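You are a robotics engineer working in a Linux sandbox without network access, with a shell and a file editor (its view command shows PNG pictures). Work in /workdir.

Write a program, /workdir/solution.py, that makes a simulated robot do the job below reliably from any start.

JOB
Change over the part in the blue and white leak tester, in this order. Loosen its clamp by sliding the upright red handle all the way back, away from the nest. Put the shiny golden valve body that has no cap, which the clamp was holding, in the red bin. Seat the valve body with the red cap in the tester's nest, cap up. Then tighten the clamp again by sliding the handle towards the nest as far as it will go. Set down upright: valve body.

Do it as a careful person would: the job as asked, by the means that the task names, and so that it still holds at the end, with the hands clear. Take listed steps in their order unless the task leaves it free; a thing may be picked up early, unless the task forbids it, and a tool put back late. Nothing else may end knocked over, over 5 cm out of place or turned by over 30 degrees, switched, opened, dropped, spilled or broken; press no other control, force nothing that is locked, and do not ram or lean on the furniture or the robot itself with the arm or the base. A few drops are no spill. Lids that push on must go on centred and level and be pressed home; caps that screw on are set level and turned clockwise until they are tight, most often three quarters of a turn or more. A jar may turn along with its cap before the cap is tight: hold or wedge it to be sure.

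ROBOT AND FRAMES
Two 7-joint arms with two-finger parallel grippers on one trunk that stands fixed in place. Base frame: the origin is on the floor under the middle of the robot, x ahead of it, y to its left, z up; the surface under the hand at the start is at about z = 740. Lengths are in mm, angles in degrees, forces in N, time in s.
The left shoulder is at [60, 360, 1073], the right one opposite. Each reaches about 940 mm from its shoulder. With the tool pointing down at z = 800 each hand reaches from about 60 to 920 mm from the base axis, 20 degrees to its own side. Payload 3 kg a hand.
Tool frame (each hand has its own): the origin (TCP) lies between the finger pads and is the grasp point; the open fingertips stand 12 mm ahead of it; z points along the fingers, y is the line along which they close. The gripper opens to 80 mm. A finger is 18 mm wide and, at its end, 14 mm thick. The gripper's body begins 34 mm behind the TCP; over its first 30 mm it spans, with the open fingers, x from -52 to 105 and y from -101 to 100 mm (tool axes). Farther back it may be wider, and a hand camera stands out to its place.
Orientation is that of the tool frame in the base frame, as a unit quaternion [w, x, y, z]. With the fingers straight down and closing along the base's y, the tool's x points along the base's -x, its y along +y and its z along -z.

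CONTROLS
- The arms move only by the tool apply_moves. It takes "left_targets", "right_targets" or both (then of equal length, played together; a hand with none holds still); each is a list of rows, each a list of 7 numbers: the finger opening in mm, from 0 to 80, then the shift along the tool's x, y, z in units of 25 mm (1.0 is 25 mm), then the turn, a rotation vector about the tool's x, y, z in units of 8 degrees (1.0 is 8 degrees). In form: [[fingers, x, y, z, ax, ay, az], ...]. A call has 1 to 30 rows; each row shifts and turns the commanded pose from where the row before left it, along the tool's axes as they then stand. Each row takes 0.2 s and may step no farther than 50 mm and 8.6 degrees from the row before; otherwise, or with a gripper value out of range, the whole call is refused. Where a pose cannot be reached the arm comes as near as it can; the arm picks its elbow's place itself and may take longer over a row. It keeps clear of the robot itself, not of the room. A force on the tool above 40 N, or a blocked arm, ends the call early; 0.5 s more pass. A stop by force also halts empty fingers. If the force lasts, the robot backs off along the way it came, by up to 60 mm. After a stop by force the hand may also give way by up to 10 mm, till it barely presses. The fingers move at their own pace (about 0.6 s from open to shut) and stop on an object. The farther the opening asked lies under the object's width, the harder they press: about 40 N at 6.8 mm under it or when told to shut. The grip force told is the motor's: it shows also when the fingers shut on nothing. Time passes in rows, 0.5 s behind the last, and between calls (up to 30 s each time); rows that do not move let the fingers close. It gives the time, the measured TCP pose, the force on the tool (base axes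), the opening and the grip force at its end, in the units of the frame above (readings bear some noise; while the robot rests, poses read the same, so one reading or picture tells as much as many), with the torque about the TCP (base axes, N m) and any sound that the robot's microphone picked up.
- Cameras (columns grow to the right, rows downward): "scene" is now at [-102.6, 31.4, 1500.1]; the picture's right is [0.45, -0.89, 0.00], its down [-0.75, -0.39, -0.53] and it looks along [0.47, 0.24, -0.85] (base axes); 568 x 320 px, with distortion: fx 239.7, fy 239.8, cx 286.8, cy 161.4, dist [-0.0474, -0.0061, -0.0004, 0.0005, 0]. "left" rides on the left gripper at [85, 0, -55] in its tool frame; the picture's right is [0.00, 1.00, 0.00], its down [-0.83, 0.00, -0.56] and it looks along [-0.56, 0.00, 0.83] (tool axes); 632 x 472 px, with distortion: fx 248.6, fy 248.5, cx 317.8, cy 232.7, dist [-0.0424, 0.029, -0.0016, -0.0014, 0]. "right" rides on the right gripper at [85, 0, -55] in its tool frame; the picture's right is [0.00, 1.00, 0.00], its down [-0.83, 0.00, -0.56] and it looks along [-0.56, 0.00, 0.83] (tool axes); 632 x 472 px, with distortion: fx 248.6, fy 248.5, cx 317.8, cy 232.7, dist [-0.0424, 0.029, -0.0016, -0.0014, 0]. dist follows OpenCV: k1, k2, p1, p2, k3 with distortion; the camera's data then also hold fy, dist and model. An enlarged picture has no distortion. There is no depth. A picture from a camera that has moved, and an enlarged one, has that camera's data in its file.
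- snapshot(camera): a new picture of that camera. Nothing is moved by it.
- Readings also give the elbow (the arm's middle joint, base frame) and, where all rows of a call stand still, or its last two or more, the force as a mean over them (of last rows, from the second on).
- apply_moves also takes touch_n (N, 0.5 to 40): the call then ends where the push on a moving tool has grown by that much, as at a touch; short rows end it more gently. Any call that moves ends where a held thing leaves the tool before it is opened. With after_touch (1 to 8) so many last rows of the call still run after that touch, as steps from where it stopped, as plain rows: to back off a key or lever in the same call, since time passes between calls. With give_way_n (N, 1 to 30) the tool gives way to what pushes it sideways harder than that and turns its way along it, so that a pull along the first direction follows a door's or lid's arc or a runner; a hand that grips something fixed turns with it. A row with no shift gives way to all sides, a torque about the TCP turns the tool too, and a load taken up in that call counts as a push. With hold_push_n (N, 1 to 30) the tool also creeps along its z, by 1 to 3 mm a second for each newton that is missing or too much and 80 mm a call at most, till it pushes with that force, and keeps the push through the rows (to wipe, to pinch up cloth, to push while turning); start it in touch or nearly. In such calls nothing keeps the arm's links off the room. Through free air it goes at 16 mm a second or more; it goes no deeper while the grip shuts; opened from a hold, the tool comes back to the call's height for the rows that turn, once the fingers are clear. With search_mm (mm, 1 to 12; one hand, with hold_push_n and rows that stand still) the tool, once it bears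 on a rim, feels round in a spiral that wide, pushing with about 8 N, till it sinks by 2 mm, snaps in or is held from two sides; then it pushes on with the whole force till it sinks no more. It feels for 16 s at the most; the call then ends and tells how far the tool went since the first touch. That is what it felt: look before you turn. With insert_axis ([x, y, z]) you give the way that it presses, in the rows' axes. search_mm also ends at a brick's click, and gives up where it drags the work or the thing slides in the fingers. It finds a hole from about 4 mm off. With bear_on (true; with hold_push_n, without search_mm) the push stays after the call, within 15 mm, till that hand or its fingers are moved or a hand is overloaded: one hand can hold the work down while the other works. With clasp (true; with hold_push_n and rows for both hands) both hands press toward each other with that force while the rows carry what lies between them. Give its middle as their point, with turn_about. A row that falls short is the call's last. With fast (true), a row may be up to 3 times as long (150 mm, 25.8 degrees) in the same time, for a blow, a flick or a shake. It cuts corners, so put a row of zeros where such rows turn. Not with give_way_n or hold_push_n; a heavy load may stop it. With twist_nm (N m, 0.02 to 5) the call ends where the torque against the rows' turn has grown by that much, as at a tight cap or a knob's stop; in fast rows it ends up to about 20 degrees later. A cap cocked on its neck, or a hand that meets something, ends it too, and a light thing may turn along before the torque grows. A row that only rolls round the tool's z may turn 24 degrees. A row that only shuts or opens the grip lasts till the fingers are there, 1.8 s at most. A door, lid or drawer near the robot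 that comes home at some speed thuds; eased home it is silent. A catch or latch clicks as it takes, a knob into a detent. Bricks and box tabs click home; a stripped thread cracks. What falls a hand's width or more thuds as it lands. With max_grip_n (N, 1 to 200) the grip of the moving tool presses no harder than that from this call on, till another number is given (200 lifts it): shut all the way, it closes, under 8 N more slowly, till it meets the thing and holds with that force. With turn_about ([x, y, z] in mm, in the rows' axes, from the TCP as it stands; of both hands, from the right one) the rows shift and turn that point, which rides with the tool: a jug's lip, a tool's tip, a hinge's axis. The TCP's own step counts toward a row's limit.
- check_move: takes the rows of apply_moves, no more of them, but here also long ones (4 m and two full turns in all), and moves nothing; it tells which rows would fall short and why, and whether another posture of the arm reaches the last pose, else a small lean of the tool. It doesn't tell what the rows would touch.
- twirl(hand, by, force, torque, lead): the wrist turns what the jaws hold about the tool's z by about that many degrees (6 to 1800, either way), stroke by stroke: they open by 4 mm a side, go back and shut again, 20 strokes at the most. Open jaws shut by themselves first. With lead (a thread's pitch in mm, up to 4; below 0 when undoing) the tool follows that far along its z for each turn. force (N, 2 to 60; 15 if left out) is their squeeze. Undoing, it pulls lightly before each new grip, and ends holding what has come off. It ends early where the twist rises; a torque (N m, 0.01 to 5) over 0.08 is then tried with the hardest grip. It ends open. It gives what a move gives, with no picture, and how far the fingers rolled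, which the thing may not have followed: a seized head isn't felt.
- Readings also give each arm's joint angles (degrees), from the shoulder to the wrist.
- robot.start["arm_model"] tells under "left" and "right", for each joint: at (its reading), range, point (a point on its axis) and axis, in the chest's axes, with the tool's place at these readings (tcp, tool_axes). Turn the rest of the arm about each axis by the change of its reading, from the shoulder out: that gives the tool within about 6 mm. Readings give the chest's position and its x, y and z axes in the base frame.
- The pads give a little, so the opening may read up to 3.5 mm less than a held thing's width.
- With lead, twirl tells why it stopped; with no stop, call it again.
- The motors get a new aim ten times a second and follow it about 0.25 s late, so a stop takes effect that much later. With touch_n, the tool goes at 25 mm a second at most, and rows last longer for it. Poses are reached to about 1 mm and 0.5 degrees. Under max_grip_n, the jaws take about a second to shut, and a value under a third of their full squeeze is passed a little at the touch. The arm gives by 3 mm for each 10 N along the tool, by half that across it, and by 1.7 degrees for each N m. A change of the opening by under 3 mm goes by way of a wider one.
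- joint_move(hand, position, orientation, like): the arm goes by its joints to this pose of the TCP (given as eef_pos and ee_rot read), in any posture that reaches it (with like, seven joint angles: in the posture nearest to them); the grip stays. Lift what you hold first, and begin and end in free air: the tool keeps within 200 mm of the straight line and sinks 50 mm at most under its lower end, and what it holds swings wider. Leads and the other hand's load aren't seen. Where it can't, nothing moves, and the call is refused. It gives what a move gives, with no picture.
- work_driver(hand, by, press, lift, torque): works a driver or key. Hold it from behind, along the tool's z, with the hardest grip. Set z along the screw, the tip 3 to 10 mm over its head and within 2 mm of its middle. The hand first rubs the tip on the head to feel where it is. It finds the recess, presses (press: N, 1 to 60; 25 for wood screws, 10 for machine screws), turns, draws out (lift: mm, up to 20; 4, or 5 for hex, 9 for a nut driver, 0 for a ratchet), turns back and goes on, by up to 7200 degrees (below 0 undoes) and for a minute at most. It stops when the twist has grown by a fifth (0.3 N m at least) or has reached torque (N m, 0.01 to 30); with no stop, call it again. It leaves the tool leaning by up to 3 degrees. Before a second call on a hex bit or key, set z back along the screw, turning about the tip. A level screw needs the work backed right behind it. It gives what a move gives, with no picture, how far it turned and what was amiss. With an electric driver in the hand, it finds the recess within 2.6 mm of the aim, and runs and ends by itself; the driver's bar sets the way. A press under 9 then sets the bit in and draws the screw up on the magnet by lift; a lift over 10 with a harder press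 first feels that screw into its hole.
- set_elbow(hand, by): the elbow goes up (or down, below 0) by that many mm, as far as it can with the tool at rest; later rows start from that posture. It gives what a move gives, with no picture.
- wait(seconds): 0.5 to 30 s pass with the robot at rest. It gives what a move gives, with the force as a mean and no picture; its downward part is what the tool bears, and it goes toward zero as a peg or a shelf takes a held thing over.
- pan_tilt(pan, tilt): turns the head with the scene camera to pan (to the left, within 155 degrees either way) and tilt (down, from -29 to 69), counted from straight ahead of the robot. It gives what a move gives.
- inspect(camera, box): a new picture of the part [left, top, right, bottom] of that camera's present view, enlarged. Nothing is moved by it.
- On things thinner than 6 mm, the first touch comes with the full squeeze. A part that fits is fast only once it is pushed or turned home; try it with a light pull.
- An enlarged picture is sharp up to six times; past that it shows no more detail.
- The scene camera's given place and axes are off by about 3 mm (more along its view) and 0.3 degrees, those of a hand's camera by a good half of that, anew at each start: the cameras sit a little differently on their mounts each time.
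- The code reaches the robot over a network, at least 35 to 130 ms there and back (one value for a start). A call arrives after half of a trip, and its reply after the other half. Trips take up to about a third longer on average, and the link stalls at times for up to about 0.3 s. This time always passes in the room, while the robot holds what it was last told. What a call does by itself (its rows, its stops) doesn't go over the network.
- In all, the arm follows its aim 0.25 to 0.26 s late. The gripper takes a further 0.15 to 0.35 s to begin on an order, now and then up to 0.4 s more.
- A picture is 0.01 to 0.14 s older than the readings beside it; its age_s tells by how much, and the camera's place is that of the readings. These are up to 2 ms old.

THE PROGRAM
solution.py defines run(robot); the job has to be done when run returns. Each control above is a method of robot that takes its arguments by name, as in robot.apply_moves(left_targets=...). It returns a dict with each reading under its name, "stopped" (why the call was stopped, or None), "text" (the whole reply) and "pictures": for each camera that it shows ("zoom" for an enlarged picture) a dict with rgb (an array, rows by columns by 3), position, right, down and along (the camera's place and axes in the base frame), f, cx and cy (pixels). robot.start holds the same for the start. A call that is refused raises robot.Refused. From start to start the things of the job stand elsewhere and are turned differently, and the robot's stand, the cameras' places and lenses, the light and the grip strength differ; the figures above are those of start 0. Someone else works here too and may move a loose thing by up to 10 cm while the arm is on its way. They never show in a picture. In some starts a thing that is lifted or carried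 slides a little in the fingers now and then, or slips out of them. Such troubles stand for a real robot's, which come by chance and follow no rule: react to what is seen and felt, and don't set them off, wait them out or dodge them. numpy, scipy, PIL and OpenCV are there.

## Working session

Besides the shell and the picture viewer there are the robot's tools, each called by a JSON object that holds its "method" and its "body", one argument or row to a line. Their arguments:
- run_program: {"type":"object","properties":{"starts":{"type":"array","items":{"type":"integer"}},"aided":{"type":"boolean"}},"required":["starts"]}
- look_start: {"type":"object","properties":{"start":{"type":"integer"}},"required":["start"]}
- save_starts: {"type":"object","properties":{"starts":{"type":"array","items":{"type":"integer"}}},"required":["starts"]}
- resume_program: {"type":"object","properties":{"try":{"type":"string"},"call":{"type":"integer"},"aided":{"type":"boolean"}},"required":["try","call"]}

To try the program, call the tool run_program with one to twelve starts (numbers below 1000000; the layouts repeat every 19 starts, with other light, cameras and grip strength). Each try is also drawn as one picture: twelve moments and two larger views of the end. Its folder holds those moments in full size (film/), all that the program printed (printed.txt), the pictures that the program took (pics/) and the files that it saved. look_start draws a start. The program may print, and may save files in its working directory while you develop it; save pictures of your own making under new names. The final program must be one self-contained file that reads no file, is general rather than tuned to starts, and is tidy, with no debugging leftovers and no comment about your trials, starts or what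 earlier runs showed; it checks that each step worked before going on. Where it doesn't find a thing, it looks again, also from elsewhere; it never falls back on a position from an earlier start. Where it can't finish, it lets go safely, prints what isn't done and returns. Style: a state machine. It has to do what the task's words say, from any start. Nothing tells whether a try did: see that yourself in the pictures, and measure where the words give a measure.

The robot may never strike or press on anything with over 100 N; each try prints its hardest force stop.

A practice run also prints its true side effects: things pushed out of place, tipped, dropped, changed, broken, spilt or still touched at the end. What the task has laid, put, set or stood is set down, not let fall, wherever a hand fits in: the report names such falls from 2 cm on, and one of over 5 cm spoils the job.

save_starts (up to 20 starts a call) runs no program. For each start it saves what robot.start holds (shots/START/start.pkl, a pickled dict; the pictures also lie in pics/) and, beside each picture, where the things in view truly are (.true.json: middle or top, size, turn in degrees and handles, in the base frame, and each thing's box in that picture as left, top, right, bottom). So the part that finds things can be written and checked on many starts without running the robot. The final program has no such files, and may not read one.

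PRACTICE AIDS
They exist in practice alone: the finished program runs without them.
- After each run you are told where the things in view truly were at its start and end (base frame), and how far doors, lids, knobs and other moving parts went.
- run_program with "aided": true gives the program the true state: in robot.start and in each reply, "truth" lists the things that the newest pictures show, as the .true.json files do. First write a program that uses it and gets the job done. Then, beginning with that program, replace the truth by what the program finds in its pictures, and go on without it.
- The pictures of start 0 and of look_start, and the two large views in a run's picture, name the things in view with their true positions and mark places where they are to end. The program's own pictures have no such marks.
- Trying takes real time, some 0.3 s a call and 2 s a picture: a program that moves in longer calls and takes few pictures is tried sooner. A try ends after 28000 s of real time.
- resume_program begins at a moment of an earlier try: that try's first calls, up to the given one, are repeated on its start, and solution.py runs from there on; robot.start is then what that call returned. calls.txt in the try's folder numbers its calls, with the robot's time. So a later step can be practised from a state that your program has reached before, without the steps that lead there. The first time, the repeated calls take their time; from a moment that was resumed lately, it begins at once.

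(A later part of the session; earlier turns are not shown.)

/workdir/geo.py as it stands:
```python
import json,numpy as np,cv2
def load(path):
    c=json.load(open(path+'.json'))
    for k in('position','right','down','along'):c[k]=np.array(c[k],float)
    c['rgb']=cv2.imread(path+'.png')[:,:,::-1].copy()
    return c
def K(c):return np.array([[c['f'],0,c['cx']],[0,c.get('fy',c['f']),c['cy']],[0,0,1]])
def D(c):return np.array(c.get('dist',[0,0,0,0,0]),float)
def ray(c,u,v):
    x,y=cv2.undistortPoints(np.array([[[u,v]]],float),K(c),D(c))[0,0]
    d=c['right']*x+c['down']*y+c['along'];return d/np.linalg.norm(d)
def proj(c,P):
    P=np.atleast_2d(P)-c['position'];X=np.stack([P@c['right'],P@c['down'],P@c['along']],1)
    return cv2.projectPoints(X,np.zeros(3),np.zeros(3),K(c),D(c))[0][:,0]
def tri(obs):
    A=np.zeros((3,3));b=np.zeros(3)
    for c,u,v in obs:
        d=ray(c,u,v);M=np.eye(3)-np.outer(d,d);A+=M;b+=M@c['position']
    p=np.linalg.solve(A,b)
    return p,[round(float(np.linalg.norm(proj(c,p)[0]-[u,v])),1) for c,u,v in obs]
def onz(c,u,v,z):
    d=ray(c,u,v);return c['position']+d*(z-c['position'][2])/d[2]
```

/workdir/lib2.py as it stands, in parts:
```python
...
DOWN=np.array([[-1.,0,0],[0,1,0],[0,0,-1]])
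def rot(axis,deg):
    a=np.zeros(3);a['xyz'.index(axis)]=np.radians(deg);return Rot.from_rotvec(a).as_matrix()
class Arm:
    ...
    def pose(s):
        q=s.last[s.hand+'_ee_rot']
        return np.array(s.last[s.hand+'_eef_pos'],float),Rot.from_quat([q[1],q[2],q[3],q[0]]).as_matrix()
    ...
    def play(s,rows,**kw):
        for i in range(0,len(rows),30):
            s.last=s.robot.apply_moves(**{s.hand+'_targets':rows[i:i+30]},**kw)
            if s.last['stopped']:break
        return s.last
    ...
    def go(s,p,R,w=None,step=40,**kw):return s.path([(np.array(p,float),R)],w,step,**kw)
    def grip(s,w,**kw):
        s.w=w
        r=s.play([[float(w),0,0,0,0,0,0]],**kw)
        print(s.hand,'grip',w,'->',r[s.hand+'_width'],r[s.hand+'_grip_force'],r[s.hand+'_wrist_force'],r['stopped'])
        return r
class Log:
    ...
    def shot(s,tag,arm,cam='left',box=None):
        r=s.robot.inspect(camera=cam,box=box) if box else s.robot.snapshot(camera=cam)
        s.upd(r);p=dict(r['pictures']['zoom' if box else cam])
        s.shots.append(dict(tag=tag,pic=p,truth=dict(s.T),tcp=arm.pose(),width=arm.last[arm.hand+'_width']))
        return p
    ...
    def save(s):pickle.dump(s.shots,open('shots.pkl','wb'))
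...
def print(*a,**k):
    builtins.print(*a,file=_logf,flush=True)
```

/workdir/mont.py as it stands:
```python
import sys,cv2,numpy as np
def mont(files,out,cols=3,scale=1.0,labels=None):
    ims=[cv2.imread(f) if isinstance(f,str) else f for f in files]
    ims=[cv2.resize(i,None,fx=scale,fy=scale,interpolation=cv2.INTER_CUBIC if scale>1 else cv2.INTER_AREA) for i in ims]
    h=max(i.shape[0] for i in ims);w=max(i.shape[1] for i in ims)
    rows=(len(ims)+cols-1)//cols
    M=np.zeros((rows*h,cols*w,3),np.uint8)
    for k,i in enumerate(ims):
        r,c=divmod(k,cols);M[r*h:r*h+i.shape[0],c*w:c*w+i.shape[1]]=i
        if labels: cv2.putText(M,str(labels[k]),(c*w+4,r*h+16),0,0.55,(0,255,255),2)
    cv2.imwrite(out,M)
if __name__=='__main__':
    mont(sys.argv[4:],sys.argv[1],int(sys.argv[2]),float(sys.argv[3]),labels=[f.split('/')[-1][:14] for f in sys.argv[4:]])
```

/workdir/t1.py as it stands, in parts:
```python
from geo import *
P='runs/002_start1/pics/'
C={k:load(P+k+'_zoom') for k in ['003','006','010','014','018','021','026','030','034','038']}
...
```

{"method": "run_program", "body": {
  "starts": [2,3,4,5,6,7,8,9],
  "aided": true
}}

```text
start 2: the program ran to its end; ended at 79 s after 61 calls; force stops 0; side effects: none; picture: runs/005_start2/film.png
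truly, at the start (base frame, mm): tester clamp middle [740.0, 45.0, 811.0], slid to 27.0 (shut 0.0, open 35.0); cracked valve body middle [740.0, 135.0, 795.0], turned -90.0 degrees; scrap bin middle [346.0, -51.0, 770.0], turned 13.0 degrees; capped valve body middle [400.0, 80.0, 767.0], turned -90.0 degrees; leak tester nest top [740.0, 135.0, 768.0], turned -90.0 degrees; press lever middle [812.0, -240.0, 1095.0], turned to -0.0 degrees (shut 0.0, open 100.0); press ram middle [800.0, -190.0, 966.0], slid to 0.0 (shut 0.0, open 42.0); finished parts tray middle [555.0, 200.0, 750.0], turned -90.0 degrees; air valve lever middle [850.0, 124.0, 924.0], turned to 0.0 degrees (shut 0.0, open 90.0); marking punch middle [800.0, -190.0, 867.0], slid to -0.0 (shut 0.0, open 5.0); brass valve blank middle [595.0, 400.0, 771.0], turned -88.0 degrees; rework bin middle [530.0, -250.0, 770.0], turned -88.0 degrees; red dust cap middle [400.0, 74.0, 791.0], turned -90.0 degrees; test button middle [850.0, 30.0, 897.0], slid to -0.0 (shut 0.0, open 4.0); bench scale tare button middle [739.0, 425.0, 759.0], slid to -0.0 (shut 0.0, open 2.0); brass valve blank middle [525.0, 470.0, 771.0], turned -96.0 degrees
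truly, at the end (base frame, mm): tester clamp middle [740.0, 50.0, 811.0], slid to 32.5 (shut 0.0, open 35.0); cracked valve body middle [347.0, -52.0, 771.0], turned -90.0 degrees; scrap bin middle [346.0, -51.0, 770.0], turned 13.0 degrees; capped valve body middle [741.0, 138.0, 795.0], turned -90.0 degrees; leak tester nest top [740.0, 135.0, 768.0], turned -90.0 degrees; red dust cap middle [741.0, 132.0, 819.0], turned -90.0 degrees; air valve lever middle [850.0, 124.0, 924.0], turned to 0.0 degrees (shut 0.0, open 90.0); test button middle [850.0, 30.0, 897.0], slid to -0.0 (shut 0.0, open 4.0); finished parts tray middle [555.0, 200.0, 750.0], turned -90.0 degrees; small spray bottle trigger middle [295.0, -670.0, 920.0], turned to -0.0 degrees (shut 0.0, open 20.0); press ram middle [800.0, -190.0, 966.0], slid to 0.0 (shut 0.0, open 42.0); marking punch middle [800.0, -190.0, 867.0], slid to -0.0 (shut 0.0, open 5.0); thread plug gauge middle [890.0, 300.0, 753.0], turned -82.0 degrees; small spray bottle middle [300.0, -640.0, 852.0], turned 80.0 degrees; brass valve blank middle [595.0, 400.0, 771.0], turned -88.0 degrees; bench scale tare button middle [739.0, 425.0, 759.0], slid to -0.0 (shut 0.0, open 2.0)
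truly, parts that move: tester clamp slides from 0 (shut) to 35 (open) mm: 27 at the start, 0 to 32.5 on the way, 32.5 at the end; press lever turns from 0 (shut) to 100 (open) degrees: -0 at the start, -0 to -0 on the way, -0 at the end; press ram slides from 0 (shut) to 42 (open) mm: 0 at the start, 0 to 0 on the way, 0 at the end; air valve lever turns from 0 (shut) to 90 (open) degrees: 0 at the start, 0 to 0 on the way, 0 at the end; marking punch slides from 0 (shut) to 5 (open) mm: -0 at the start, -0 to -0 on the way, -0 at the end; test button slides from 0 (shut) to 4 (open) mm: -0 at the start, -0 to -0 on the way, -0 at the end; bench scale tare button slides from 0 (shut) to 2 (open) mm: -0 at the start, -0 to -0 on the way, -0 at the end; small spray bottle trigger turns from 0 (shut) to 20 (open) degrees: -0 at the start, -0 to -0 on the way, -0 at the end

start 3: the program ran to its end; ended at 74 s after 61 calls; force stops 0; side effects: none; picture: runs/005_start3/film.png
truly, at the start (base frame, mm): tester clamp middle [740.0, -5.0, 811.0], slid to 27.0 (shut 0.0, open 35.0); cracked valve body middle [740.0, 85.0, 795.0], turned -90.0 degrees; scrap bin middle [607.0, -76.0, 770.0], turned 37.0 degrees; capped valve body middle [400.0, 30.0, 767.0], turned -90.0 degrees; leak tester nest top [740.0, 85.0, 768.0], turned -90.0 degrees; press lever middle [812.0, -290.0, 1095.0], turned to -0.0 degrees (shut 0.0, open 100.0); press ram middle [800.0, -240.0, 966.0], slid to 0.0 (shut 0.0, open 42.0); marking punch middle [800.0, -240.0, 867.0], slid to -0.0 (shut 0.0, open 5.0); air valve lever middle [850.0, 74.0, 924.0], turned to 0.0 degrees (shut 0.0, open 90.0); rework bin middle [530.0, -300.0, 770.0], turned -88.0 degrees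; test button middle [850.0, -20.0, 897.0], slid to -0.0 (shut 0.0, open 4.0); finished parts tray middle [555.0, 150.0, 750.0], turned -90.0 degrees; brass valve blank middle [595.0, 350.0, 771.0], turned -88.0 degrees; deburring brush middle [870.0, -480.0, 883.0], turned to 0.0 degrees (shut 0.0, open 360.0); red dust cap middle [400.0, 24.0, 791.0], turned -90.0 degrees; brush switch middle [747.0, -480.0, 780.0], turned to -30.0 degrees (shut -30.0, open 30.0)
truly, at the end (base frame, mm): tester clamp middle [740.0, 0.0, 811.0], slid to 32.5 (shut 0.0, open 35.0); cracked valve body middle [608.0, -76.0, 771.0], turned -89.0 degrees; scrap bin middle [607.0, -76.0, 770.0], turned 37.0 degrees; capped valve body middle [741.0, 88.0, 795.0], turned -90.0 degrees; leak tester nest top [740.0, 85.0, 768.0], turned -90.0 degrees; red dust cap middle [741.0, 82.0, 819.0], turned -90.0 degrees; air valve lever middle [850.0, 74.0, 924.0], turned to 0.0 degrees (shut 0.0, open 90.0); test button middle [850.0, -20.0, 897.0], slid to -0.0 (shut 0.0, open 4.0); finished parts tray middle [555.0, 150.0, 750.0], turned -90.0 degrees; press ram middle [800.0, -240.0, 966.0], slid to 0.0 (shut 0.0, open 42.0); marking punch middle [800.0, -240.0, 867.0], slid to -0.0 (shut 0.0, open 5.0); thread plug gauge middle [890.0, 250.0, 753.0], turned -82.0 degrees; brass valve blank middle [595.0, 350.0, 771.0], turned -88.0 degrees; small spray bottle middle [300.0, -690.0, 852.0], turned 80.0 degrees; bench scale tare button middle [739.0, 375.0, 759.0], slid to -0.0 (shut 0.0, open 2.0); press lever middle [812.0, -290.0, 1095.0], turned to -0.0 degrees (shut 0.0, open 100.0)
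truly, parts that move: tester clamp slides from 0 (shut) to 35 (open) mm: 27 at the start, -0 to 32.5 on the way, 32.5 at the end; press lever turns from 0 (shut) to 100 (open) degrees: -0 at the start, -0 to -0 on the way, -0 at the end; press ram slides from 0 (shut) to 42 (open) mm: 0 at the start, 0 to 0 on the way, 0 at the end; marking punch slides from 0 (shut) to 5 (open) mm: -0 at the start, -0 to -0 on the way, -0 at the end; air valve lever turns from 0 (shut) to 90 (open) degrees: 0 at the start, 0 to 0 on the way, 0 at the end; test button slides from 0 (shut) to 4 (open) mm: -0 at the start, -0 to -0 on the way, -0 at the end; deburring brush turns from 0 (shut) to 360 (open) degrees: 0 at the start, 0 to 0 on the way, 0 at the end; brush switch turns from -30 (shut) to 30 (open) degrees: -30 at the start, -30 to -30 on the way, -30 at the end

start 4: the program ran to its end; ended at 79 s after 61 calls; force stops 0; side effects: none; picture: runs/005_start4/film.png
truly, at the start (base frame, mm): tester clamp middle [740.0, 45.0, 811.0], slid to 27.0 (shut 0.0, open 35.0); cracked valve body middle [740.0, 135.0, 795.0], turned -90.0 degrees; scrap bin middle [363.0, -240.0, 770.0], turned 114.0 degrees; capped valve body middle [400.0, 80.0, 767.0], turned -90.0 degrees; leak tester nest top [740.0, 135.0, 768.0], turned -90.0 degrees; press lever middle [812.0, -240.0, 1095.0], turned to -0.0 degrees (shut 0.0, open 100.0); press ram middle [800.0, -190.0, 966.0], slid to 0.0 (shut 0.0, open 42.0); air valve lever middle [850.0, 124.0, 924.0], turned to 0.0 degrees (shut 0.0, open 90.0); marking punch middle [800.0, -190.0, 867.0], slid to -0.0 (shut 0.0, open 5.0); test button middle [850.0, 30.0, 897.0], slid to -0.0 (shut 0.0, open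 4.0); finished parts tray middle [555.0, 200.0, 750.0], turned -90.0 degrees; rework bin middle [530.0, -250.0, 770.0], turned -88.0 degrees; brass valve blank middle [595.0, 400.0, 771.0], turned -88.0 degrees; deburring brush middle [870.0, -430.0, 883.0], turned to 0.0 degrees (shut 0.0, open 360.0); brush switch middle [747.0, -430.0, 780.0], turned to -30.0 degrees (shut -30.0, open 30.0); sponge middle [530.0, -430.0, 756.0]
truly, at the end (base frame, mm): tester clamp middle [740.0, 50.0, 811.0], slid to 32.5 (shut 0.0, open 35.0); cracked valve body middle [364.0, -240.0, 771.0], turned -90.0 degrees; scrap bin middle [363.0, -240.0, 770.0], turned 114.0 degrees; capped valve body middle [738.0, 138.0, 795.0], turned -90.0 degrees; leak tester nest top [740.0, 135.0, 768.0], turned -90.0 degrees; red dust cap middle [738.0, 132.0, 819.0], turned -90.0 degrees; air valve lever middle [850.0, 124.0, 924.0], turned to 0.0 degrees (shut 0.0, open 90.0); test button middle [850.0, 30.0, 897.0], slid to -0.0 (shut 0.0, open 4.0); finished parts tray middle [555.0, 200.0, 750.0], turned -90.0 degrees; small spray bottle trigger middle [295.0, -670.0, 920.0], turned to -0.0 degrees (shut 0.0, open 20.0); press ram middle [800.0, -190.0, 966.0], slid to 0.0 (shut 0.0, open 42.0); marking punch middle [800.0, -190.0, 867.0], slid to -0.0 (shut 0.0, open 5.0); thread plug gauge middle [890.0, 300.0, 753.0], turned -82.0 degrees; small spray bottle middle [300.0, -640.0, 852.0], turned 80.0 degrees; brass valve blank middle [595.0, 400.0, 771.0], turned -88.0 degrees; bench scale tare button middle [739.0, 425.0, 759.0], slid to -0.0 (shut 0.0, open 2.0)
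truly, parts that move: tester clamp slides from 0 (shut) to 35 (open) mm: 27 at the start, -0 to 32.5 on the way, 32.5 at the end; press lever turns from 0 (shut) to 100 (open) degrees: -0 at the start, -0 to -0 on the way, -0 at the end; press ram slides from 0 (shut) to 42 (open) mm: 0 at the start, 0 to 0 on the way, 0 at the end; air valve lever turns from 0 (shut) to 90 (open) degrees: 0 at the start, 0 to 0 on the way, 0 at the end; marking punch slides from 0 (shut) to 5 (open) mm: -0 at the start, -0 to -0 on the way, -0 at the end; test button slides from 0 (shut) to 4 (open) mm: -0 at the start, -0 to -0 on the way, -0 at the end; deburring brush turns from 0 (shut) to 360 (open) degrees: 0 at the start, 0 to 0 on the way, 0 at the end; brush switch turns from -30 (shut) to 30 (open) degrees: -30 at the start, -30 to -30 on the way, -30 at the end

start 5: the program ran to its end; ended at 76 s after 61 calls; force stops 0; side effects: none; picture: runs/005_start5/film.png
truly, at the start (base frame, mm): tester clamp middle [740.0, 45.0, 811.0], slid to 27.0 (shut 0.0, open 35.0); cracked valve body middle [740.0, 135.0, 795.0], turned -90.0 degrees; scrap bin middle [432.0, -77.0, 770.0], turned 86.0 degrees; capped valve body middle [400.0, 80.0, 767.0], turned -90.0 degrees; leak tester nest top [740.0, 135.0, 768.0], turned -90.0 degrees; press lever middle [812.0, -240.0, 1095.0], turned to -0.0 degrees (shut 0.0, open 100.0); press ram middle [800.0, -190.0, 966.0], slid to 0.0 (shut 0.0, open 42.0); marking punch middle [800.0, -190.0, 867.0], slid to -0.0 (shut 0.0, open 5.0); finished parts tray middle [555.0, 200.0, 750.0], turned -90.0 degrees; rework bin middle [530.0, -250.0, 770.0], turned -88.0 degrees; red dust cap middle [400.0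, 74.0, 791.0], turned -90.0 degrees; deburring brush middle [870.0, -430.0, 883.0], turned to 0.0 degrees (shut 0.0, open 360.0); test button middle [850.0, 30.0, 897.0], slid to -0.0 (shut 0.0, open 4.0); air valve lever middle [850.0, 124.0, 924.0], turned to 0.0 degrees (shut 0.0, open 90.0); brass valve blank middle [595.0, 400.0, 771.0], turned -88.0 degrees; brush switch middle [747.0, -430.0, 780.0], turned to -30.0 degrees (shut -30.0, open 30.0)
truly, at the end (base frame, mm): tester clamp middle [740.0, 50.0, 811.0], slid to 32.5 (shut 0.0, open 35.0); cracked valve body middle [431.0, -77.0, 771.0], turned -90.0 degrees; scrap bin middle [432.0, -77.0, 770.0], turned 86.0 degrees; capped valve body middle [739.0, 138.0, 795.0], turned -90.0 degrees; leak tester nest top [740.0, 135.0, 768.0], turned -90.0 degrees; red dust cap middle [739.0, 132.0, 819.0], turned -90.0 degrees; air valve lever middle [850.0, 124.0, 924.0], turned to 0.0 degrees (shut 0.0, open 90.0); test button middle [850.0, 30.0, 897.0], slid to -0.0 (shut 0.0, open 4.0); finished parts tray middle [555.0, 200.0, 750.0], turned -90.0 degrees; small spray bottle trigger middle [295.0, -670.0, 920.0], turned to -0.0 degrees (shut 0.0, open 20.0); press ram middle [800.0, -190.0, 966.0], slid to 0.0 (shut 0.0, open 42.0); marking punch middle [800.0, -190.0, 867.0], slid to -0.0 (shut 0.0, open 5.0); thread plug gauge middle [890.0, 300.0, 753.0], turned -82.0 degrees; small spray bottle middle [300.0, -640.0, 852.0], turned 80.0 degrees; brass valve blank middle [595.0, 400.0, 771.0], turned -88.0 degrees; bench scale tare button middle [739.0, 425.0, 759.0], slid to -0.0 (shut 0.0, open 2.0)
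truly, parts that move: tester clamp slides from 0 (shut) to 35 (open) mm: 27 at the start, 0 to 32.5 on the way, 32.5 at the end; press lever turns from 0 (shut) to 100 (open) degrees: -0 at the start, -0 to -0 on the way, -0 at the end; press ram slides from 0 (shut) to 42 (open) mm: 0 at the start, 0 to 0 on the way, 0 at the end; marking punch slides from 0 (shut) to 5 (open) mm: -0 at the start, -0 to -0 on the way, -0 at the end; deburring brush turns from 0 (shut) to 360 (open) degrees: 0 at the start, 0 to 0 on the way, 0 at the end; test button slides from 0 (shut) to 4 (open) mm: -0 at the start, -0 to -0 on the way, -0 at the end; air valve lever turns from 0 (shut) to 90 (open) degrees: 0 at the start, 0 to 0 on the way, 0 at the end; brush switch turns from -30 (shut) to 30 (open) degrees: -30 at the start, -30 to -30 on the way, -30 at the end

start 6: the program ran to its end; ended at 76 s after 61 calls; force stops 0; side effects: none; picture: runs/005_start6/film.png
truly, at the start (base frame, mm): tester clamp middle [740.0, 45.0, 811.0], slid to 27.0 (shut 0.0, open 35.0); cracked valve body middle [740.0, 135.0, 795.0], turned -90.0 degrees; scrap bin middle [334.0, -53.0, 770.0], turned -155.0 degrees; capped valve body middle [400.0, 80.0, 767.0], turned -90.0 degrees; leak tester nest top [740.0, 135.0, 768.0], turned -90.0 degrees; rework bin middle [530.0, -250.0, 770.0], turned -88.0 degrees; press ram middle [800.0, -190.0, 966.0], slid to 0.0 (shut 0.0, open 42.0); finished parts tray middle [555.0, 200.0, 750.0], turned -90.0 degrees; brass valve blank middle [595.0, 400.0, 771.0], turned -88.0 degrees; press lever middle [812.0, -240.0, 1095.0], turned to -0.0 degrees (shut 0.0, open 100.0); red dust cap middle [400.0, 74.0, 791.0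], turned -90.0 degrees; brass valve blank middle [525.0, 470.0, 771.0], turned -96.0 degrees; marking punch middle [800.0, -190.0, 867.0], slid to -0.0 (shut 0.0, open 5.0); sponge middle [530.0, -430.0, 756.0]; blank tray middle [560.0, 470.0, 750.0], turned -90.0 degrees; brass valve blank middle [525.0, 540.0, 771.0], turned -86.0 degrees
truly, at the end (base frame, mm): tester clamp middle [740.0, 50.0, 811.0], slid to 32.5 (shut 0.0, open 35.0); cracked valve body middle [333.0, -54.0, 771.0], turned -99.0 degrees; scrap bin middle [334.0, -53.0, 770.0], turned -155.0 degrees; capped valve body middle [740.0, 138.0, 795.0], turned -90.0 degrees; leak tester nest top [740.0, 135.0, 768.0], turned -90.0 degrees; red dust cap middle [740.0, 132.0, 819.0], turned -90.0 degrees; air valve lever middle [850.0, 124.0, 924.0], turned to 0.0 degrees (shut 0.0, open 90.0); test button middle [850.0, 30.0, 897.0], slid to -0.0 (shut 0.0, open 4.0); finished parts tray middle [555.0, 200.0, 750.0], turned -90.0 degrees; small spray bottle trigger middle [295.0, -670.0, 920.0], turned to -0.0 degrees (shut 0.0, open 20.0); press ram middle [800.0, -190.0, 966.0], slid to 0.0 (shut 0.0, open 42.0); marking punch middle [800.0, -190.0, 867.0], slid to -0.0 (shut 0.0, open 5.0); small spray bottle middle [300.0, -640.0, 852.0], turned 80.0 degrees; thread plug gauge middle [890.0, 300.0, 753.0], turned -82.0 degrees; brass valve blank middle [595.0, 400.0, 771.0], turned -88.0 degrees; bench scale tare button middle [739.0, 425.0, 759.0], slid to -0.0 (shut 0.0, open 2.0)
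truly, parts that move: tester clamp slides from 0 (shut) to 35 (open) mm: 27 at the start, -0 to 32.5 on the way, 32.5 at the end; press ram slides from 0 (shut) to 42 (open) mm: 0 at the start, 0 to 0 on the way, 0 at the end; press lever turns from 0 (shut) to 100 (open) degrees: -0 at the start, -0 to -0 on the way, -0 at the end; marking punch slides from 0 (shut) to 5 (open) mm: -0 at the start, -0 to -0 on the way, -0 at the end; small spray bottle trigger turns from 0 (shut) to 20 (open) degrees: -0 at the start, -0 to -0 on the way, -0 at the end; air valve lever turns from 0 (shut) to 90 (open) degrees: 0 at the start, 0 to 0 on the way, 0 at the end; test button slides from 0 (shut) to 4 (open) mm: -0 at the start, -0 to -0 on the way, -0 at the end; bench scale tare button slides from 0 (shut) to 2 (open) mm: -0 at the start, -0 to -0 on the way, -0 at the end

start 7: the program ran to its end; ended at 79 s after 61 calls; force stops 0; side effects: none; picture: runs/005_start7/film.png
truly, at the start (base frame, mm): tester clamp middle [740.0, -5.0, 811.0], slid to 27.0 (shut 0.0, open 35.0); cracked valve body middle [740.0, 85.0, 795.0], turned -90.0 degrees; scrap bin middle [358.0, -101.0, 770.0], turned 146.0 degrees; capped valve body middle [400.0, 30.0, 767.0], turned -90.0 degrees; leak tester nest top [740.0, 85.0, 768.0], turned -90.0 degrees; press ram middle [800.0, -240.0, 966.0], slid to 0.0 (shut 0.0, open 42.0); press lever middle [812.0, -290.0, 1095.0], turned to -0.0 degrees (shut 0.0, open 100.0); marking punch middle [800.0, -240.0, 867.0], slid to -0.0 (shut 0.0, open 5.0); rework bin middle [530.0, -300.0, 770.0], turned -88.0 degrees; air valve lever middle [850.0, 74.0, 924.0], turned to 0.0 degrees (shut 0.0, open 90.0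); brass valve blank middle [595.0, 350.0, 771.0], turned -88.0 degrees; finished parts tray middle [555.0, 150.0, 750.0], turned -90.0 degrees; sponge middle [530.0, -480.0, 756.0]; brush switch middle [747.0, -480.0, 780.0], turned to -30.0 degrees (shut -30.0, open 30.0); test button middle [850.0, -20.0, 897.0], slid to -0.0 (shut 0.0, open 4.0); deburring brush middle [870.0, -480.0, 883.0], turned to 0.0 degrees (shut 0.0, open 360.0)
truly, at the end (base frame, mm): tester clamp middle [740.0, 0.0, 811.0], slid to 32.5 (shut 0.0, open 35.0); cracked valve body middle [357.0, -102.0, 771.0], turned -90.0 degrees; scrap bin middle [358.0, -101.0, 770.0], turned 146.0 degrees; capped valve body middle [739.0, 88.0, 795.0], turned -90.0 degrees; leak tester nest top [740.0, 85.0, 768.0], turned -90.0 degrees; red dust cap middle [739.0, 82.0, 819.0], turned -90.0 degrees; air valve lever middle [850.0, 74.0, 924.0], turned to 0.0 degrees (shut 0.0, open 90.0); test button middle [850.0, -20.0, 897.0], slid to -0.0 (shut 0.0, open 4.0); finished parts tray middle [555.0, 150.0, 750.0], turned -90.0 degrees; press ram middle [800.0, -240.0, 966.0], slid to 0.0 (shut 0.0, open 42.0); marking punch middle [800.0, -240.0, 867.0], slid to -0.0 (shut 0.0, open 5.0); small spray bottle trigger middle [295.0, -720.0, 920.0], turned to -0.0 degrees (shut 0.0, open 20.0); thread plug gauge middle [890.0, 250.0, 753.0], turned -82.0 degrees; brass valve blank middle [595.0, 350.0, 771.0], turned -88.0 degrees; small spray bottle middle [300.0, -690.0, 852.0], turned 80.0 degrees; bench scale tare button middle [739.0, 375.0, 759.0], slid to -0.0 (shut 0.0, open 2.0)
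truly, parts that move: tester clamp slides from 0 (shut) to 35 (open) mm: 27 at the start, 0 to 32.5 on the way, 32.5 at the end; press ram slides from 0 (shut) to 42 (open) mm: 0 at the start, 0 to 0 on the way, 0 at the end; press lever turns from 0 (shut) to 100 (open) degrees: -0 at the start, -0 to -0 on the way, -0 at the end; marking punch slides from 0 (shut) to 5 (open) mm: -0 at the start, -0 to -0 on the way, -0 at the end; air valve lever turns from 0 (shut) to 90 (open) degrees: 0 at the start, 0 to 0 on the way, 0 at the end; brush switch turns from -30 (shut) to 30 (open) degrees: -30 at the start, -30 to -30 on the way, -30 at the end; test button slides from 0 (shut) to 4 (open) mm: -0 at the start, -0 to -0 on the way, -0 at the end; deburring brush turns from 0 (shut) to 360 (open) degrees: 0 at the start, 0 to 0 on the way, 0 at the end

start 8: the program ran to its end; ended at 76 s after 61 calls; force stops 0; side effects: none; picture: runs/005_start8/film.png
truly, at the start (base frame, mm): tester clamp middle [790.0, 45.0, 811.0], slid to 27.0 (shut 0.0, open 35.0); cracked valve body middle [790.0, 135.0, 795.0], turned -90.0 degrees; scrap bin middle [652.0, -77.0, 770.0], turned 151.0 degrees; capped valve body middle [450.0, 80.0, 767.0], turned -90.0 degrees; leak tester nest top [790.0, 135.0, 768.0], turned -90.0 degrees; finished parts tray middle [605.0, 200.0, 750.0], turned -90.0 degrees; brass valve blank middle [645.0, 400.0, 771.0], turned -88.0 degrees; red dust cap middle [450.0, 74.0, 791.0], turned -90.0 degrees; brass valve blank middle [575.0, 470.0, 771.0], turned -96.0 degrees; blank tray middle [610.0, 470.0, 750.0], turned -90.0 degrees; rework bin middle [580.0, -250.0, 770.0], turned -88.0 degrees; press lever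 middle [862.0, -240.0, 1095.0], turned to -0.0 degrees (shut 0.0, open 100.0); brass valve blank middle [575.0, 540.0, 771.0], turned -86.0 degrees; press ram middle [850.0, -190.0, 966.0], slid to 0.0 (shut 0.0, open 42.0); brass valve blank middle [645.0, 540.0, 771.0], turned 93.0 degrees; bench scale tare button middle [789.0, 425.0, 759.0], slid to -0.0 (shut 0.0, open 2.0)
truly, at the end (base frame, mm): tester clamp middle [790.0, 50.0, 811.0], slid to 32.5 (shut 0.0, open 35.0); cracked valve body middle [652.0, -78.0, 771.0], turned -90.0 degrees; scrap bin middle [652.0, -77.0, 770.0], turned 151.0 degrees; capped valve body middle [787.0, 138.0, 795.0], turned -90.0 degrees; leak tester nest top [790.0, 135.0, 768.0], turned -90.0 degrees; red dust cap middle [787.0, 132.0, 819.0], turned -90.0 degrees; air valve lever middle [900.0, 124.0, 924.0], turned to 0.0 degrees (shut 0.0, open 90.0); test button middle [900.0, 30.0, 897.0], slid to -0.0 (shut 0.0, open 4.0); finished parts tray middle [605.0, 200.0, 750.0], turned -90.0 degrees; small spray bottle trigger middle [345.0, -670.0, 920.0], turned to -0.0 degrees (shut 0.0, open 20.0); press ram middle [850.0, -190.0, 966.0], slid to 0.0 (shut 0.0, open 42.0); marking punch middle [850.0, -190.0, 867.0], slid to -0.0 (shut 0.0, open 5.0); small spray bottle middle [350.0, -640.0, 852.0], turned 80.0 degrees; thread plug gauge middle [940.0, 300.0, 753.0], turned -82.0 degrees; brass valve blank middle [645.0, 400.0, 771.0], turned -88.0 degrees; bench scale tare button middle [789.0, 425.0, 759.0], slid to -0.0 (shut 0.0, open 2.0)
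truly, parts that move: tester clamp slides from 0 (shut) to 35 (open) mm: 27 at the start, -0 to 32.5 on the way, 32.5 at the end; press lever turns from 0 (shut) to 100 (open) degrees: -0 at the start, -0 to -0 on the way, -0 at the end; press ram slides from 0 (shut) to 42 (open) mm: 0 at the start, 0 to 0 on the way, 0 at the end; bench scale tare button slides from 0 (shut) to 2 (open) mm: -0 at the start, -0 to -0 on the way, -0 at the end; small spray bottle trigger turns from 0 (shut) to 20 (open) degrees: -0 at the start, -0 to -0 on the way, -0 at the end; air valve lever turns from 0 (shut) to 90 (open) degrees: 0 at the start, 0 to 0 on the way, 0 at the end; test button slides from 0 (shut) to 4 (open) mm: -0 at the start, -0 to -0 on the way, -0 at the end; marking punch slides from 0 (shut) to 5 (open) mm: -0 at the start, -0 to -0 on the way, -0 at the end

start 9: the program ran to its end; ended at 31 s after 28 calls; force stops 0; side effects: none; picture: runs/005_start9/film.png
truly, at the start (base frame, mm): tester clamp middle [740.0, 95.0, 811.0], slid to 27.0 (shut 0.0, open 35.0); cracked valve body middle [740.0, 185.0, 795.0], turned -90.0 degrees; scrap bin middle [364.0, -79.0, 770.0], turned -115.0 degrees; capped valve body middle [400.0, 130.0, 767.0], turned -90.0 degrees; leak tester nest top [740.0, 185.0, 768.0], turned -90.0 degrees; press lever middle [812.0, -190.0, 1095.0], turned to -0.0 degrees (shut 0.0, open 100.0); press ram middle [800.0, -140.0, 966.0], slid to 0.0 (shut 0.0, open 42.0); marking punch middle [800.0, -140.0, 867.0], slid to -0.0 (shut 0.0, open 5.0); red dust cap middle [400.0, 124.0, 791.0], turned -90.0 degrees; rework bin middle [530.0, -200.0, 770.0], turned -88.0 degrees; finished parts tray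 middle [555.0, 250.0, 750.0], turned -90.0 degrees; deburring brush middle [870.0, -380.0, 883.0], turned to 0.0 degrees (shut 0.0, open 360.0); brush switch middle [747.0, -380.0, 780.0], turned to -30.0 degrees (shut -30.0, open 30.0); test button middle [850.0, 80.0, 897.0], slid to -0.0 (shut 0.0, open 4.0); sponge middle [530.0, -380.0, 756.0]; brass valve blank middle [595.0, 450.0, 771.0], turned -88.0 degrees
truly, at the end (base frame, mm): tester clamp middle [740.0, 68.0, 811.0], slid to 0.0 (shut 0.0, open 35.0); cracked valve body middle [740.0, 182.0, 795.0], turned -90.0 degrees; scrap bin middle [364.0, -79.0, 770.0], turned -115.0 degrees; capped valve body middle [400.0, 130.0, 767.0], turned -90.0 degrees; leak tester nest top [740.0, 185.0, 768.0], turned -90.0 degrees; air valve lever middle [850.0, 174.0, 924.0], turned to 0.0 degrees (shut 0.0, open 90.0); test button middle [850.0, 80.0, 897.0], slid to -0.0 (shut 0.0, open 4.0); small spray bottle trigger middle [295.0, -620.0, 920.0], turned to -0.0 degrees (shut 0.0, open 20.0); finished parts tray middle [555.0, 250.0, 750.0], turned -90.0 degrees; thread plug gauge middle [890.0, 350.0, 753.0], turned -82.0 degrees; press ram middle [800.0, -140.0, 966.0], slid to 0.0 (shut 0.0, open 42.0); small spray bottle middle [300.0, -590.0, 852.0], turned 80.0 degrees; bench scale tare button middle [739.0, 475.0, 759.0], slid to -0.0 (shut 0.0, open 2.0); brass valve blank middle [595.0, 450.0, 771.0], turned -88.0 degrees; red dust cap middle [400.0, 124.0, 791.0], turned -90.0 degrees; oil jug middle [620.0, -565.0, 812.0], turned 10.0 degrees
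truly, parts that move: tester clamp slides from 0 (shut) to 35 (open) mm: 27 at the start, -0 to 27 on the way, 0 at the end; press lever turns from 0 (shut) to 100 (open) degrees: -0 at the start, -0 to -0 on the way, -0 at the end; press ram slides from 0 (shut) to 42 (open) mm: 0 at the start, 0 to 0 on the way, 0 at the end; marking punch slides from 0 (shut) to 5 (open) mm: -0 at the start, -0 to -0 on the way, -0 at the end; deburring brush turns from 0 (shut) to 360 (open) degrees: 0 at the start, 0 to 0 on the way, 0 at the end; brush switch turns from -30 (shut) to 30 (open) degrees: -30 at the start, -30 to -30 on the way, -30 at the end; test button slides from 0 (shut) to 4 (open) mm: -0 at the start, -0 to -0 on the way, -0 at the end; air valve lever turns from 0 (shut) to 90 (open) degrees: 0 at the start, 0 to 0 on the way, 0 at the end
```

```bash
cd /workdir; tail -n 12 runs/005_start9/log.txt | cut -c1-330; echo; grep -h -B1 "cracked" runs/005_start6/log.txt | cut -c1-150;  echo; grep -h -B1 "cracked" runs/004_start0/printed.txt | cut -c1-150; tail -n 2 runs/005_start9/calls.txt; for s in 2 3 4 5 6 7 8 9; do grep -h "grip 0" runs/005_start$s/log.txt | head -2| tail -1; done
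```

```text
t20.5 l go [740. 179. 903.] err [-0.2 -0.3  1.7] 0.11 F [-0.02, 0.74, 0.03] w 50.0 0.1  
t22.2 l go [740. 179. 848.] err [-2.5  1.6 -1.7] 0.2 F [-0.08, 0.04, -0.23] w 50.0 0.1  
t24.2 l go [740. 179. 823.] err [ 0.9 -0.4 -1.1] 0.58 F [-0.66, 0.1, 1.52] w 50.0 0.1  
left grip 0 -> 32.8 24.3 [-0.5, -2.9, 0.2] None
t27.2 l go [740. 179. 875.] err [  1.9   0.2 -35.7] 0.28 F [-0.4, 0.2, 0.7] w 0.0 18.1 stopped in row 3 (left hand): the held thing left the tool; the commanded pose is now the measured one 
       cracked valve body {'centre': [740.0, 182.0, 795.0], 'yaw': -90.0, 'tilt': 0}
s allow a turn about the tool's z of: [250.0, -130.0]
chest position: [-0.5, -0.2, 1072.9]
chest axes: [[1.0, 0.0, 0.0004], [0.0, 1.0, 0.0001], [-0.0004, -0.0001, 1.0]]
head pan, tilt: [12.1, 57.5]
stopped in row 3 (left hand): the held thing left the tool; the commanded pose is now the measured one
t30.8 l go [741.9 179.2 939.3] err [-1.7 -1.7 -2.3] 0.26 F [-0.26, 0.23, 0.83] w 79.9 0.1  

t26.2 l go [740. 129. 875.] err [-0.6  0.4  0.3] 0.32 F [-0.14, -0.1, -2.78] w 17.5 42.1  
       cracked valve body {'centre': [739.0, 135.0, 848.0], 'yaw': -90.0, 'tilt': 1}
--
t32.0 l go [334. -59. 875.] err [-0.5 -0.2 -3. ] 0.26 F [-0.23, -0.19, -2.95] w 17.1 42.6  
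       cracked valve body {'centre': [333.0, -53.0, 841.0], 'yaw': -94.0, 'tilt': 0}
--
t38.3 l go [334. -59. 900.] err [-1.7  0.1 -0.8] 0.36 F [-0.3, 0.27, 0.15] w 40.2 0.1  
       cracked valve body {'centre': [333.0, -54.0, 771.0], 'yaw': -99.0, 'tilt': 0}

t28.5 l go [790. 179. 875.] err [ 0.3 -0.2  0.1] 0.2 F [-0.02, -0.08, -2.61] w 17.3 40.2  
       cracked valve body {'centre': [791.0, 185.0, 848.0], 'yaw': -90.0, 'tilt': 1}
--
t33.7 l go [522. -20. 875.] err [ 1.3  0.6 -1.4] 0.16 F [-0.3, -0.42, -2.98] w 17.3 39.5  
       cracked valve body {'centre': [523.0, -13.0, 842.0], 'yaw': -83.0, 'tilt': 0}
--
t40.5 l go [522. -20. 900.] err [-0.9 -0.9  1.2] 0.38 F [-0.51, 0.02, -0.01] w 40.2 0.1  
       cracked valve body {'centre': [522.0, -14.0, 771.0], 'yaw': -82.0, 'tilt': 0}
27 30.8 s apply_moves
28 30.9 s snapshot
left grip 0 -> 17.6 19.7 [-0.5, 1.0, 0.2] None
left grip 0 -> 17.8 20.4 [0.5, 0.0, 0.2] None
left grip 0 -> 17.8 20.9 [-0.1, 0.4, -0.2] None
left grip 0 -> 17.5 39.3 [-0.2, 0.2, 0.1] None
left grip 0 -> 17.5 42.4 [0.3, -0.4, 0.8] None
left grip 0 -> 17.6 40.6 [-0.2, -0.6, 0.5] None
left grip 0 -> 17.6 35.6 [-0.8, -0.2, 0.1] None
left grip 0 -> 32.8 24.3 [-0.5, -2.9, 0.2] None
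```

```bash
cd /workdir; cat > t2.py <<'E'
from geo import *
from mont import mont
P='runs/002_start1/pics/'
V=np.array([400,80,740.])
# rectified views on planes through the valve
def rect(c,o,ex,ey,rx,ry,s=12):
    xs=np.arange(rx[0],rx[1],1/s);ys=np.arange(ry[1],ry[0],-1/s)
    X,Y=np.meshgrid(xs,ys);Pts=o+X[...,None]*ex+Y[...,None]*ey
    uv=proj(c,Pts.reshape(-1,3)).reshape(*X.shape,2).astype(np.float32)
    im=cv2.remap(c['rgb'][:,:,::-1],uv[...,0],uv[...,1],cv2.INTER_CUBIC).copy()
    for x in range(int(rx[0]),int(rx[1])):
        if x%5==0:
            cv2.line(im,(int((x-rx[0])*s),0),(int((x-rx[0])*s),im.shape[0]),(255,255,255) if x%10==0 else (120,120,120),1)
            if x%10==0:cv2.putText(im,str(x),(int((x-rx[0])*s)+2,14),0,0.5,(0,255,255),1)
    for y in range(int(ry[0]),int(ry[1])):
        if y%5==0:
            cv2.line(im,(0,int((ry[1]-y)*s)),(im.shape[1],int((ry[1]-y)*s)),(255,255,255) if y%10==0 else (120,120,120),1)
            if y%10==0:cv2.putText(im,str(y),(2,int((ry[1]-y)*s)-2),0,0.5,(0,255,255),1)
    return im
if __name__=='__main__':
    c=load(P+'034_zoom');o=V+[0,0,19]
    d=o-c['position'];d/=np.linalg.norm(d);ex=np.array([0,-1.,0]);ey=np.cross(ex,d);ey*=np.sign(ey[2])
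    a=rect(c,o,ex,ey,(-35,35),(-28,42))
    c=load(P+'038_zoom')
    b=rect(c,V+[0,27,0],np.array([1.,0,0]),np.array([0,0,1.]),(-35,35),(-8,62))
    mont([a,b],'v/a.png',2,1)
E
python3 t2.py
```

```text
(no output)
```

View /workdir/v/a.png

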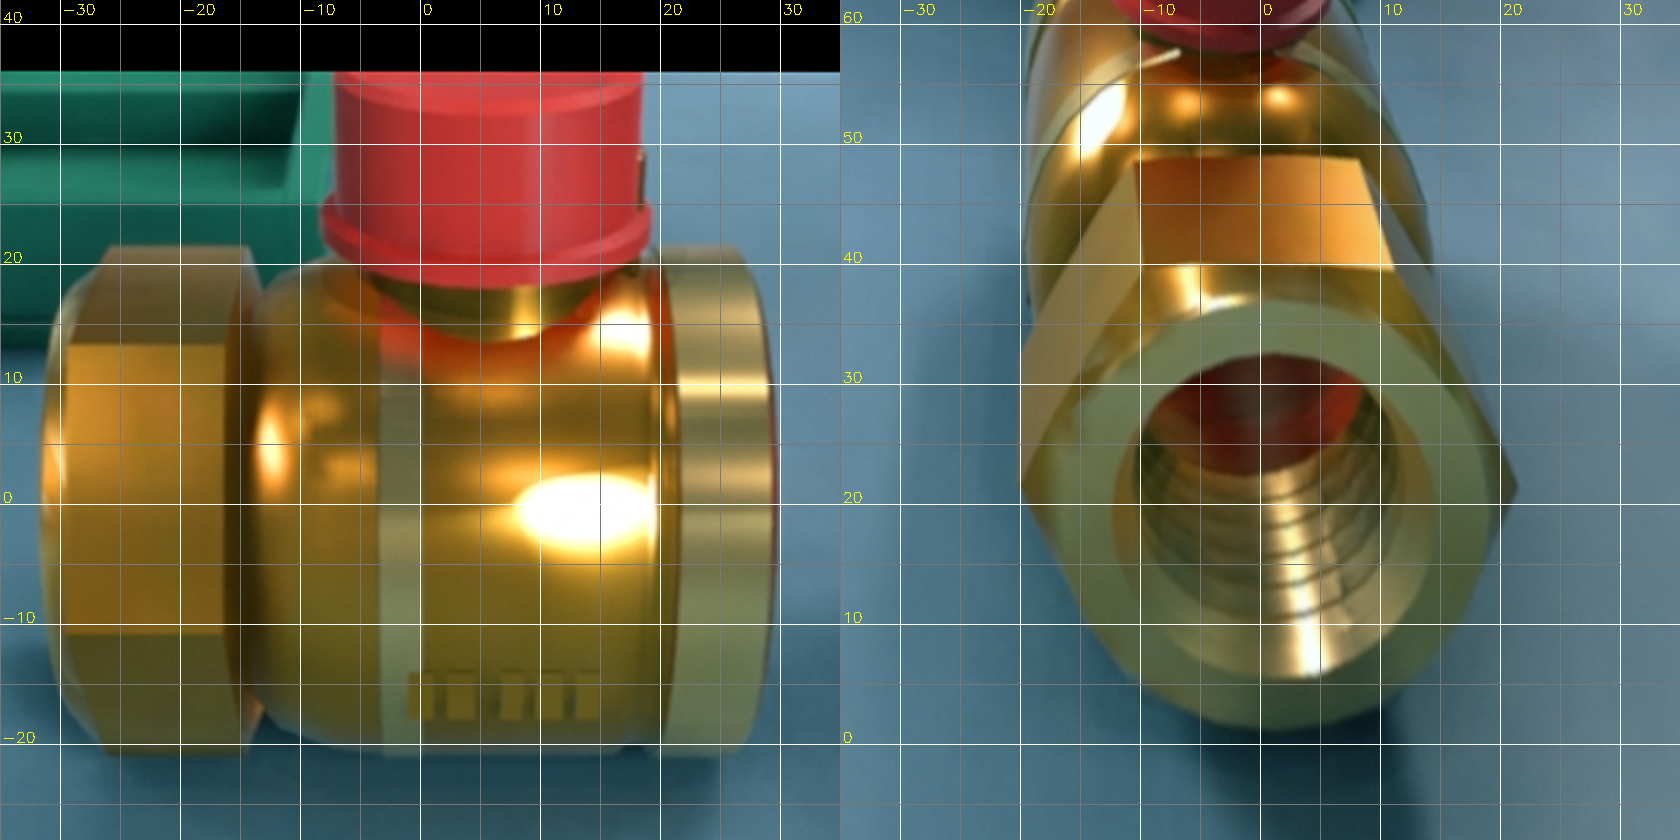

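```bash
cd /workdir; cp solution.py aided1.py; cat > solution.py <<'E'
exec(open('/workdir/lib2.py').read())
def run(robot):
    G=Log(robot)
    try: job(robot,G)
    finally: G.save()
def job(robot,G):
    L=Arm(robot,'left');Rr=Arm(robot,'right')
    Rr.go([400,-480,1120],DOWN);L.last=Rr.last
    name='capped valve body'
    def up():
        c=G.c(name);R=rot('z',G.T[name]['yaw']+90)@DOWN
        s=c+R[:,1]*-6+[0,0,29.5]
        L.go(s+[0,0,40],R,45);L.go(s,R,step=10,touch_n=8);L.grip(0);robot.wait(seconds=0.5)
        L.go([s[0],s[1],870],R,step=15)
    def look():
        p,R=L.pose();L.go([p[0],p[1],930],DOWN,70);G.shot('x',L);print('   cap',G.c('red dust cap'),G.T[name])
        return G.T[name]['tilt']<5
    spot=np.array([400,230,740.])
    for k in range(3):
        up()
        L.go(spot+[0,-100,130],DOWN)
        rows=L.rows([(spot+[0,60,130],DOWN)],step=15+10*k) if k!=1 else L.rows([(spot+[0,0,130],DOWN),],step=25)
        if k==1:
            L.go(spot+[-80,0,130],DOWN);rows=L.rows([(spot+[20,0,130],DOWN)],step=25)
        for r in rows:r[0]=30.
        L.w=30;r=L.play(rows);print(r['text'][-200:])
        if not look():return
    for a in [12,20,28,36,45]:
        up()
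        R=rot('y',a)@DOWN
        axis=spot+[0,0,24]
        L.go(axis-R[:,2]*35.5+[0,0,40],R)
        L.go(axis-R[:,2]*35.5+[0,0,-8],R,step=5,touch_n=4,settle=0)
        L.grip(50);p,_=L.pose();L.go(p-R[:,2]*50,R)
        if not look():break
    p,R=L.pose();c=G.c(name)
    for yaw in(0,-80):
        R=rot('z',yaw)@DOWN
        L.go(c+[0,0,70],R,80);G.shot('x',L)
E
```

```text
(no output)
```

{"method": "run_program", "body": {
  "starts": [1],
  "aided": true
}}

```text
start 1: the program ran to its end; ended at 18 s after 10 calls; force stops 0; side effects: none; picture: runs/006_start1/film.png
truly, at the start (base frame, mm): tester clamp middle [740.0, 45.0, 811.0], slid to 27.0 (shut 0.0, open 35.0); cracked valve body middle [740.0, 135.0, 795.0], turned -90.0 degrees; scrap bin middle [396.0, -59.0, 770.0], turned 19.0 degrees; capped valve body middle [400.0, 80.0, 767.0], turned -90.0 degrees; leak tester nest top [740.0, 135.0, 768.0], turned -90.0 degrees; finished parts tray middle [555.0, 200.0, 750.0], turned -90.0 degrees; brass valve blank middle [595.0, 400.0, 771.0], turned -88.0 degrees; rework bin middle [530.0, -250.0, 770.0], turned -88.0 degrees; press ram middle [800.0, -190.0, 966.0], slid to 0.0 (shut 0.0, open 42.0); press lever middle [812.0, -240.0, 1095.0], turned to -0.0 degrees (shut 0.0, open 100.0); brass valve blank middle [525.0, 470.0, 771.0], turned -96.0 degrees; red dust cap middle [400.0, 74.0, 791.0], turned -90.0 degrees; blank tray middle [560.0, 470.0, 750.0], turned -90.0 degrees; marking punch middle [800.0, -190.0, 867.0], slid to -0.0 (shut 0.0, open 5.0); air valve lever middle [850.0, 124.0, 924.0], turned to 0.0 degrees (shut 0.0, open 90.0); bench scale tare button middle [739.0, 425.0, 759.0], slid to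 -0.0 (shut 0.0, open 2.0)
truly, at the end (base frame, mm): tester clamp middle [740.0, 45.0, 811.0], slid to 27.0 (shut 0.0, open 35.0); cracked valve body middle [740.0, 135.0, 795.0], turned -90.0 degrees; scrap bin middle [396.0, -59.0, 770.0], turned 19.0 degrees; capped valve body middle [331.0, 149.0, 760.0], turned -80.0 degrees; leak tester nest top [740.0, 135.0, 768.0], turned -90.0 degrees; red dust cap middle [310.0, 139.0, 753.0], turned -80.0 degrees; finished parts tray middle [555.0, 200.0, 750.0], turned -90.0 degrees; brass valve blank middle [525.0, 470.0, 771.0], turned -96.0 degrees; brass valve blank middle [595.0, 400.0, 771.0], turned -88.0 degrees; blank tray middle [560.0, 470.0, 750.0], turned -90.0 degrees; brass valve blank middle [525.0, 540.0, 771.0], turned -86.0 degrees; small spray bottle middle [300.0, -640.0, 852.0], turned 80.0 degrees; brass valve blank middle [595.0, 540.0, 771.0], turned 93.0 degrees; sponge middle [530.0, -430.0, 756.0]; oil jug middle [620.0, -615.0, 812.0], turned 10.0 degrees; bench scale tare button middle [739.0, 425.0, 759.0], slid to -0.0 (shut 0.0, open 2.0)
truly, parts that move: tester clamp slides from 0 (shut) to 35 (open) mm: 27 at the start, 27 to 27 on the way, 27 at the end; press ram slides from 0 (shut) to 42 (open) mm: 0 at the start, 0 to 0 on the way, 0 at the end; press lever turns from 0 (shut) to 100 (open) degrees: -0 at the start, -0 to -0 on the way, -0 at the end; marking punch slides from 0 (shut) to 5 (open) mm: -0 at the start, -0 to -0 on the way, -0 at the end; air valve lever turns from 0 (shut) to 90 (open) degrees: 0 at the start, 0 to 0 on the way, 0 at the end; bench scale tare button slides from 0 (shut) to 2 (open) mm: -0 at the start, -0 to -0 on the way, -0 at the end
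```

```bash
cd /workdir; grep -e "   cap " -e stopped -e ound runs/006_start1/log.txt | cut -c1-230; grep "grip 0" runs/006_start1/log.txt
```

```text
   cap [310. 139. 753.] {'name': 'capped valve body', 'centre': [331.0, 149.0, 760.0], 'size': [54.0, 43.0, 55.0], 'yaw': -80.0, 'tilt': 106, 'foot_top_z': [731.0, 788.0]}
left grip 0 -> 24.3 31.7 [-1.3, 0.2, 0.8] None
```

```bash
cd /workdir; python3 - <<'E'
s=open('solution.py').read()
a=s.index("    for k in range(3):");b=s.index("    for a in [12")
s=s[:a]+'''    exec(open('/workdir/aided1.py').read().split('\\n',1)[1],globals())
    slide(L,G,-1);n=G.c('leak tester nest')
    name='cracked valve body'
    c=G.c(name);s=c+[0,-6,28]
    L.go(s+[0,0,40],DOWN,30);L.go(s+[0,0,12],DOWN);L.go(s+[0,0,-6],DOWN,step=2,touch_n=3,settle=0);L.go(L.pose()[0]+[0,0,1],DOWN,settle=0);L.grip(0);robot.wait(seconds=0.5)
    G.shot('x',L)
    p0=L.pose()[0];L.go(p0+[0,0,30],DOWN,step=10);G.shot('x',L)
    off=G.c(name)-L.pose()[0];print('   cap off',off)
    for dx,dy,yaw in[(4,0,0),(7,0,0),(10,0,0),(0,-4,0),(0,-7,0),(0,4,0),(0,0,8),(0,0,15)]:
        R=rot('z',yaw)@DOWN
        t=n+[dx,dy,27]-rot('z',yaw)@off
        L.go(t+[0,0,42],R,step=15);L.go(t+[0,0,-5],R,step=3,touch_n=4,settle=0);robot.wait(seconds=0.5)
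        G.shot('x',L);print('   cap test',dx,dy,yaw,G.c(name)-n,G.T[name]['yaw'],G.T[name]['tilt'],L.last['left_wrist_force'])
        L.go(t+[0,0,42],R,step=15);G.shot('x',L);off=rot('z',-yaw)@(G.c(name)-L.pose()[0])
    t=n+[0,0,27]-off;L.go(t+[0,0,30],DOWN);L.go(t+[0,0,-5],DOWN,step=3,touch_n=4,settle=0);L.grip(40);L.go(t+[0,0,80],DOWN)
    name='capped valve body'
    L.go([450,100,900],DOWN)
'''+s[b:]
s=s.replace('def job(robot,G):','def job2(robot,G):').replace('try: job(robot,G)','try: job2(robot,G)').replace('[12,20,28,36,45]','[8,14,20,28,36,45]')
open('solution.py','w').write(s)
E
```

```text
(no output)
```

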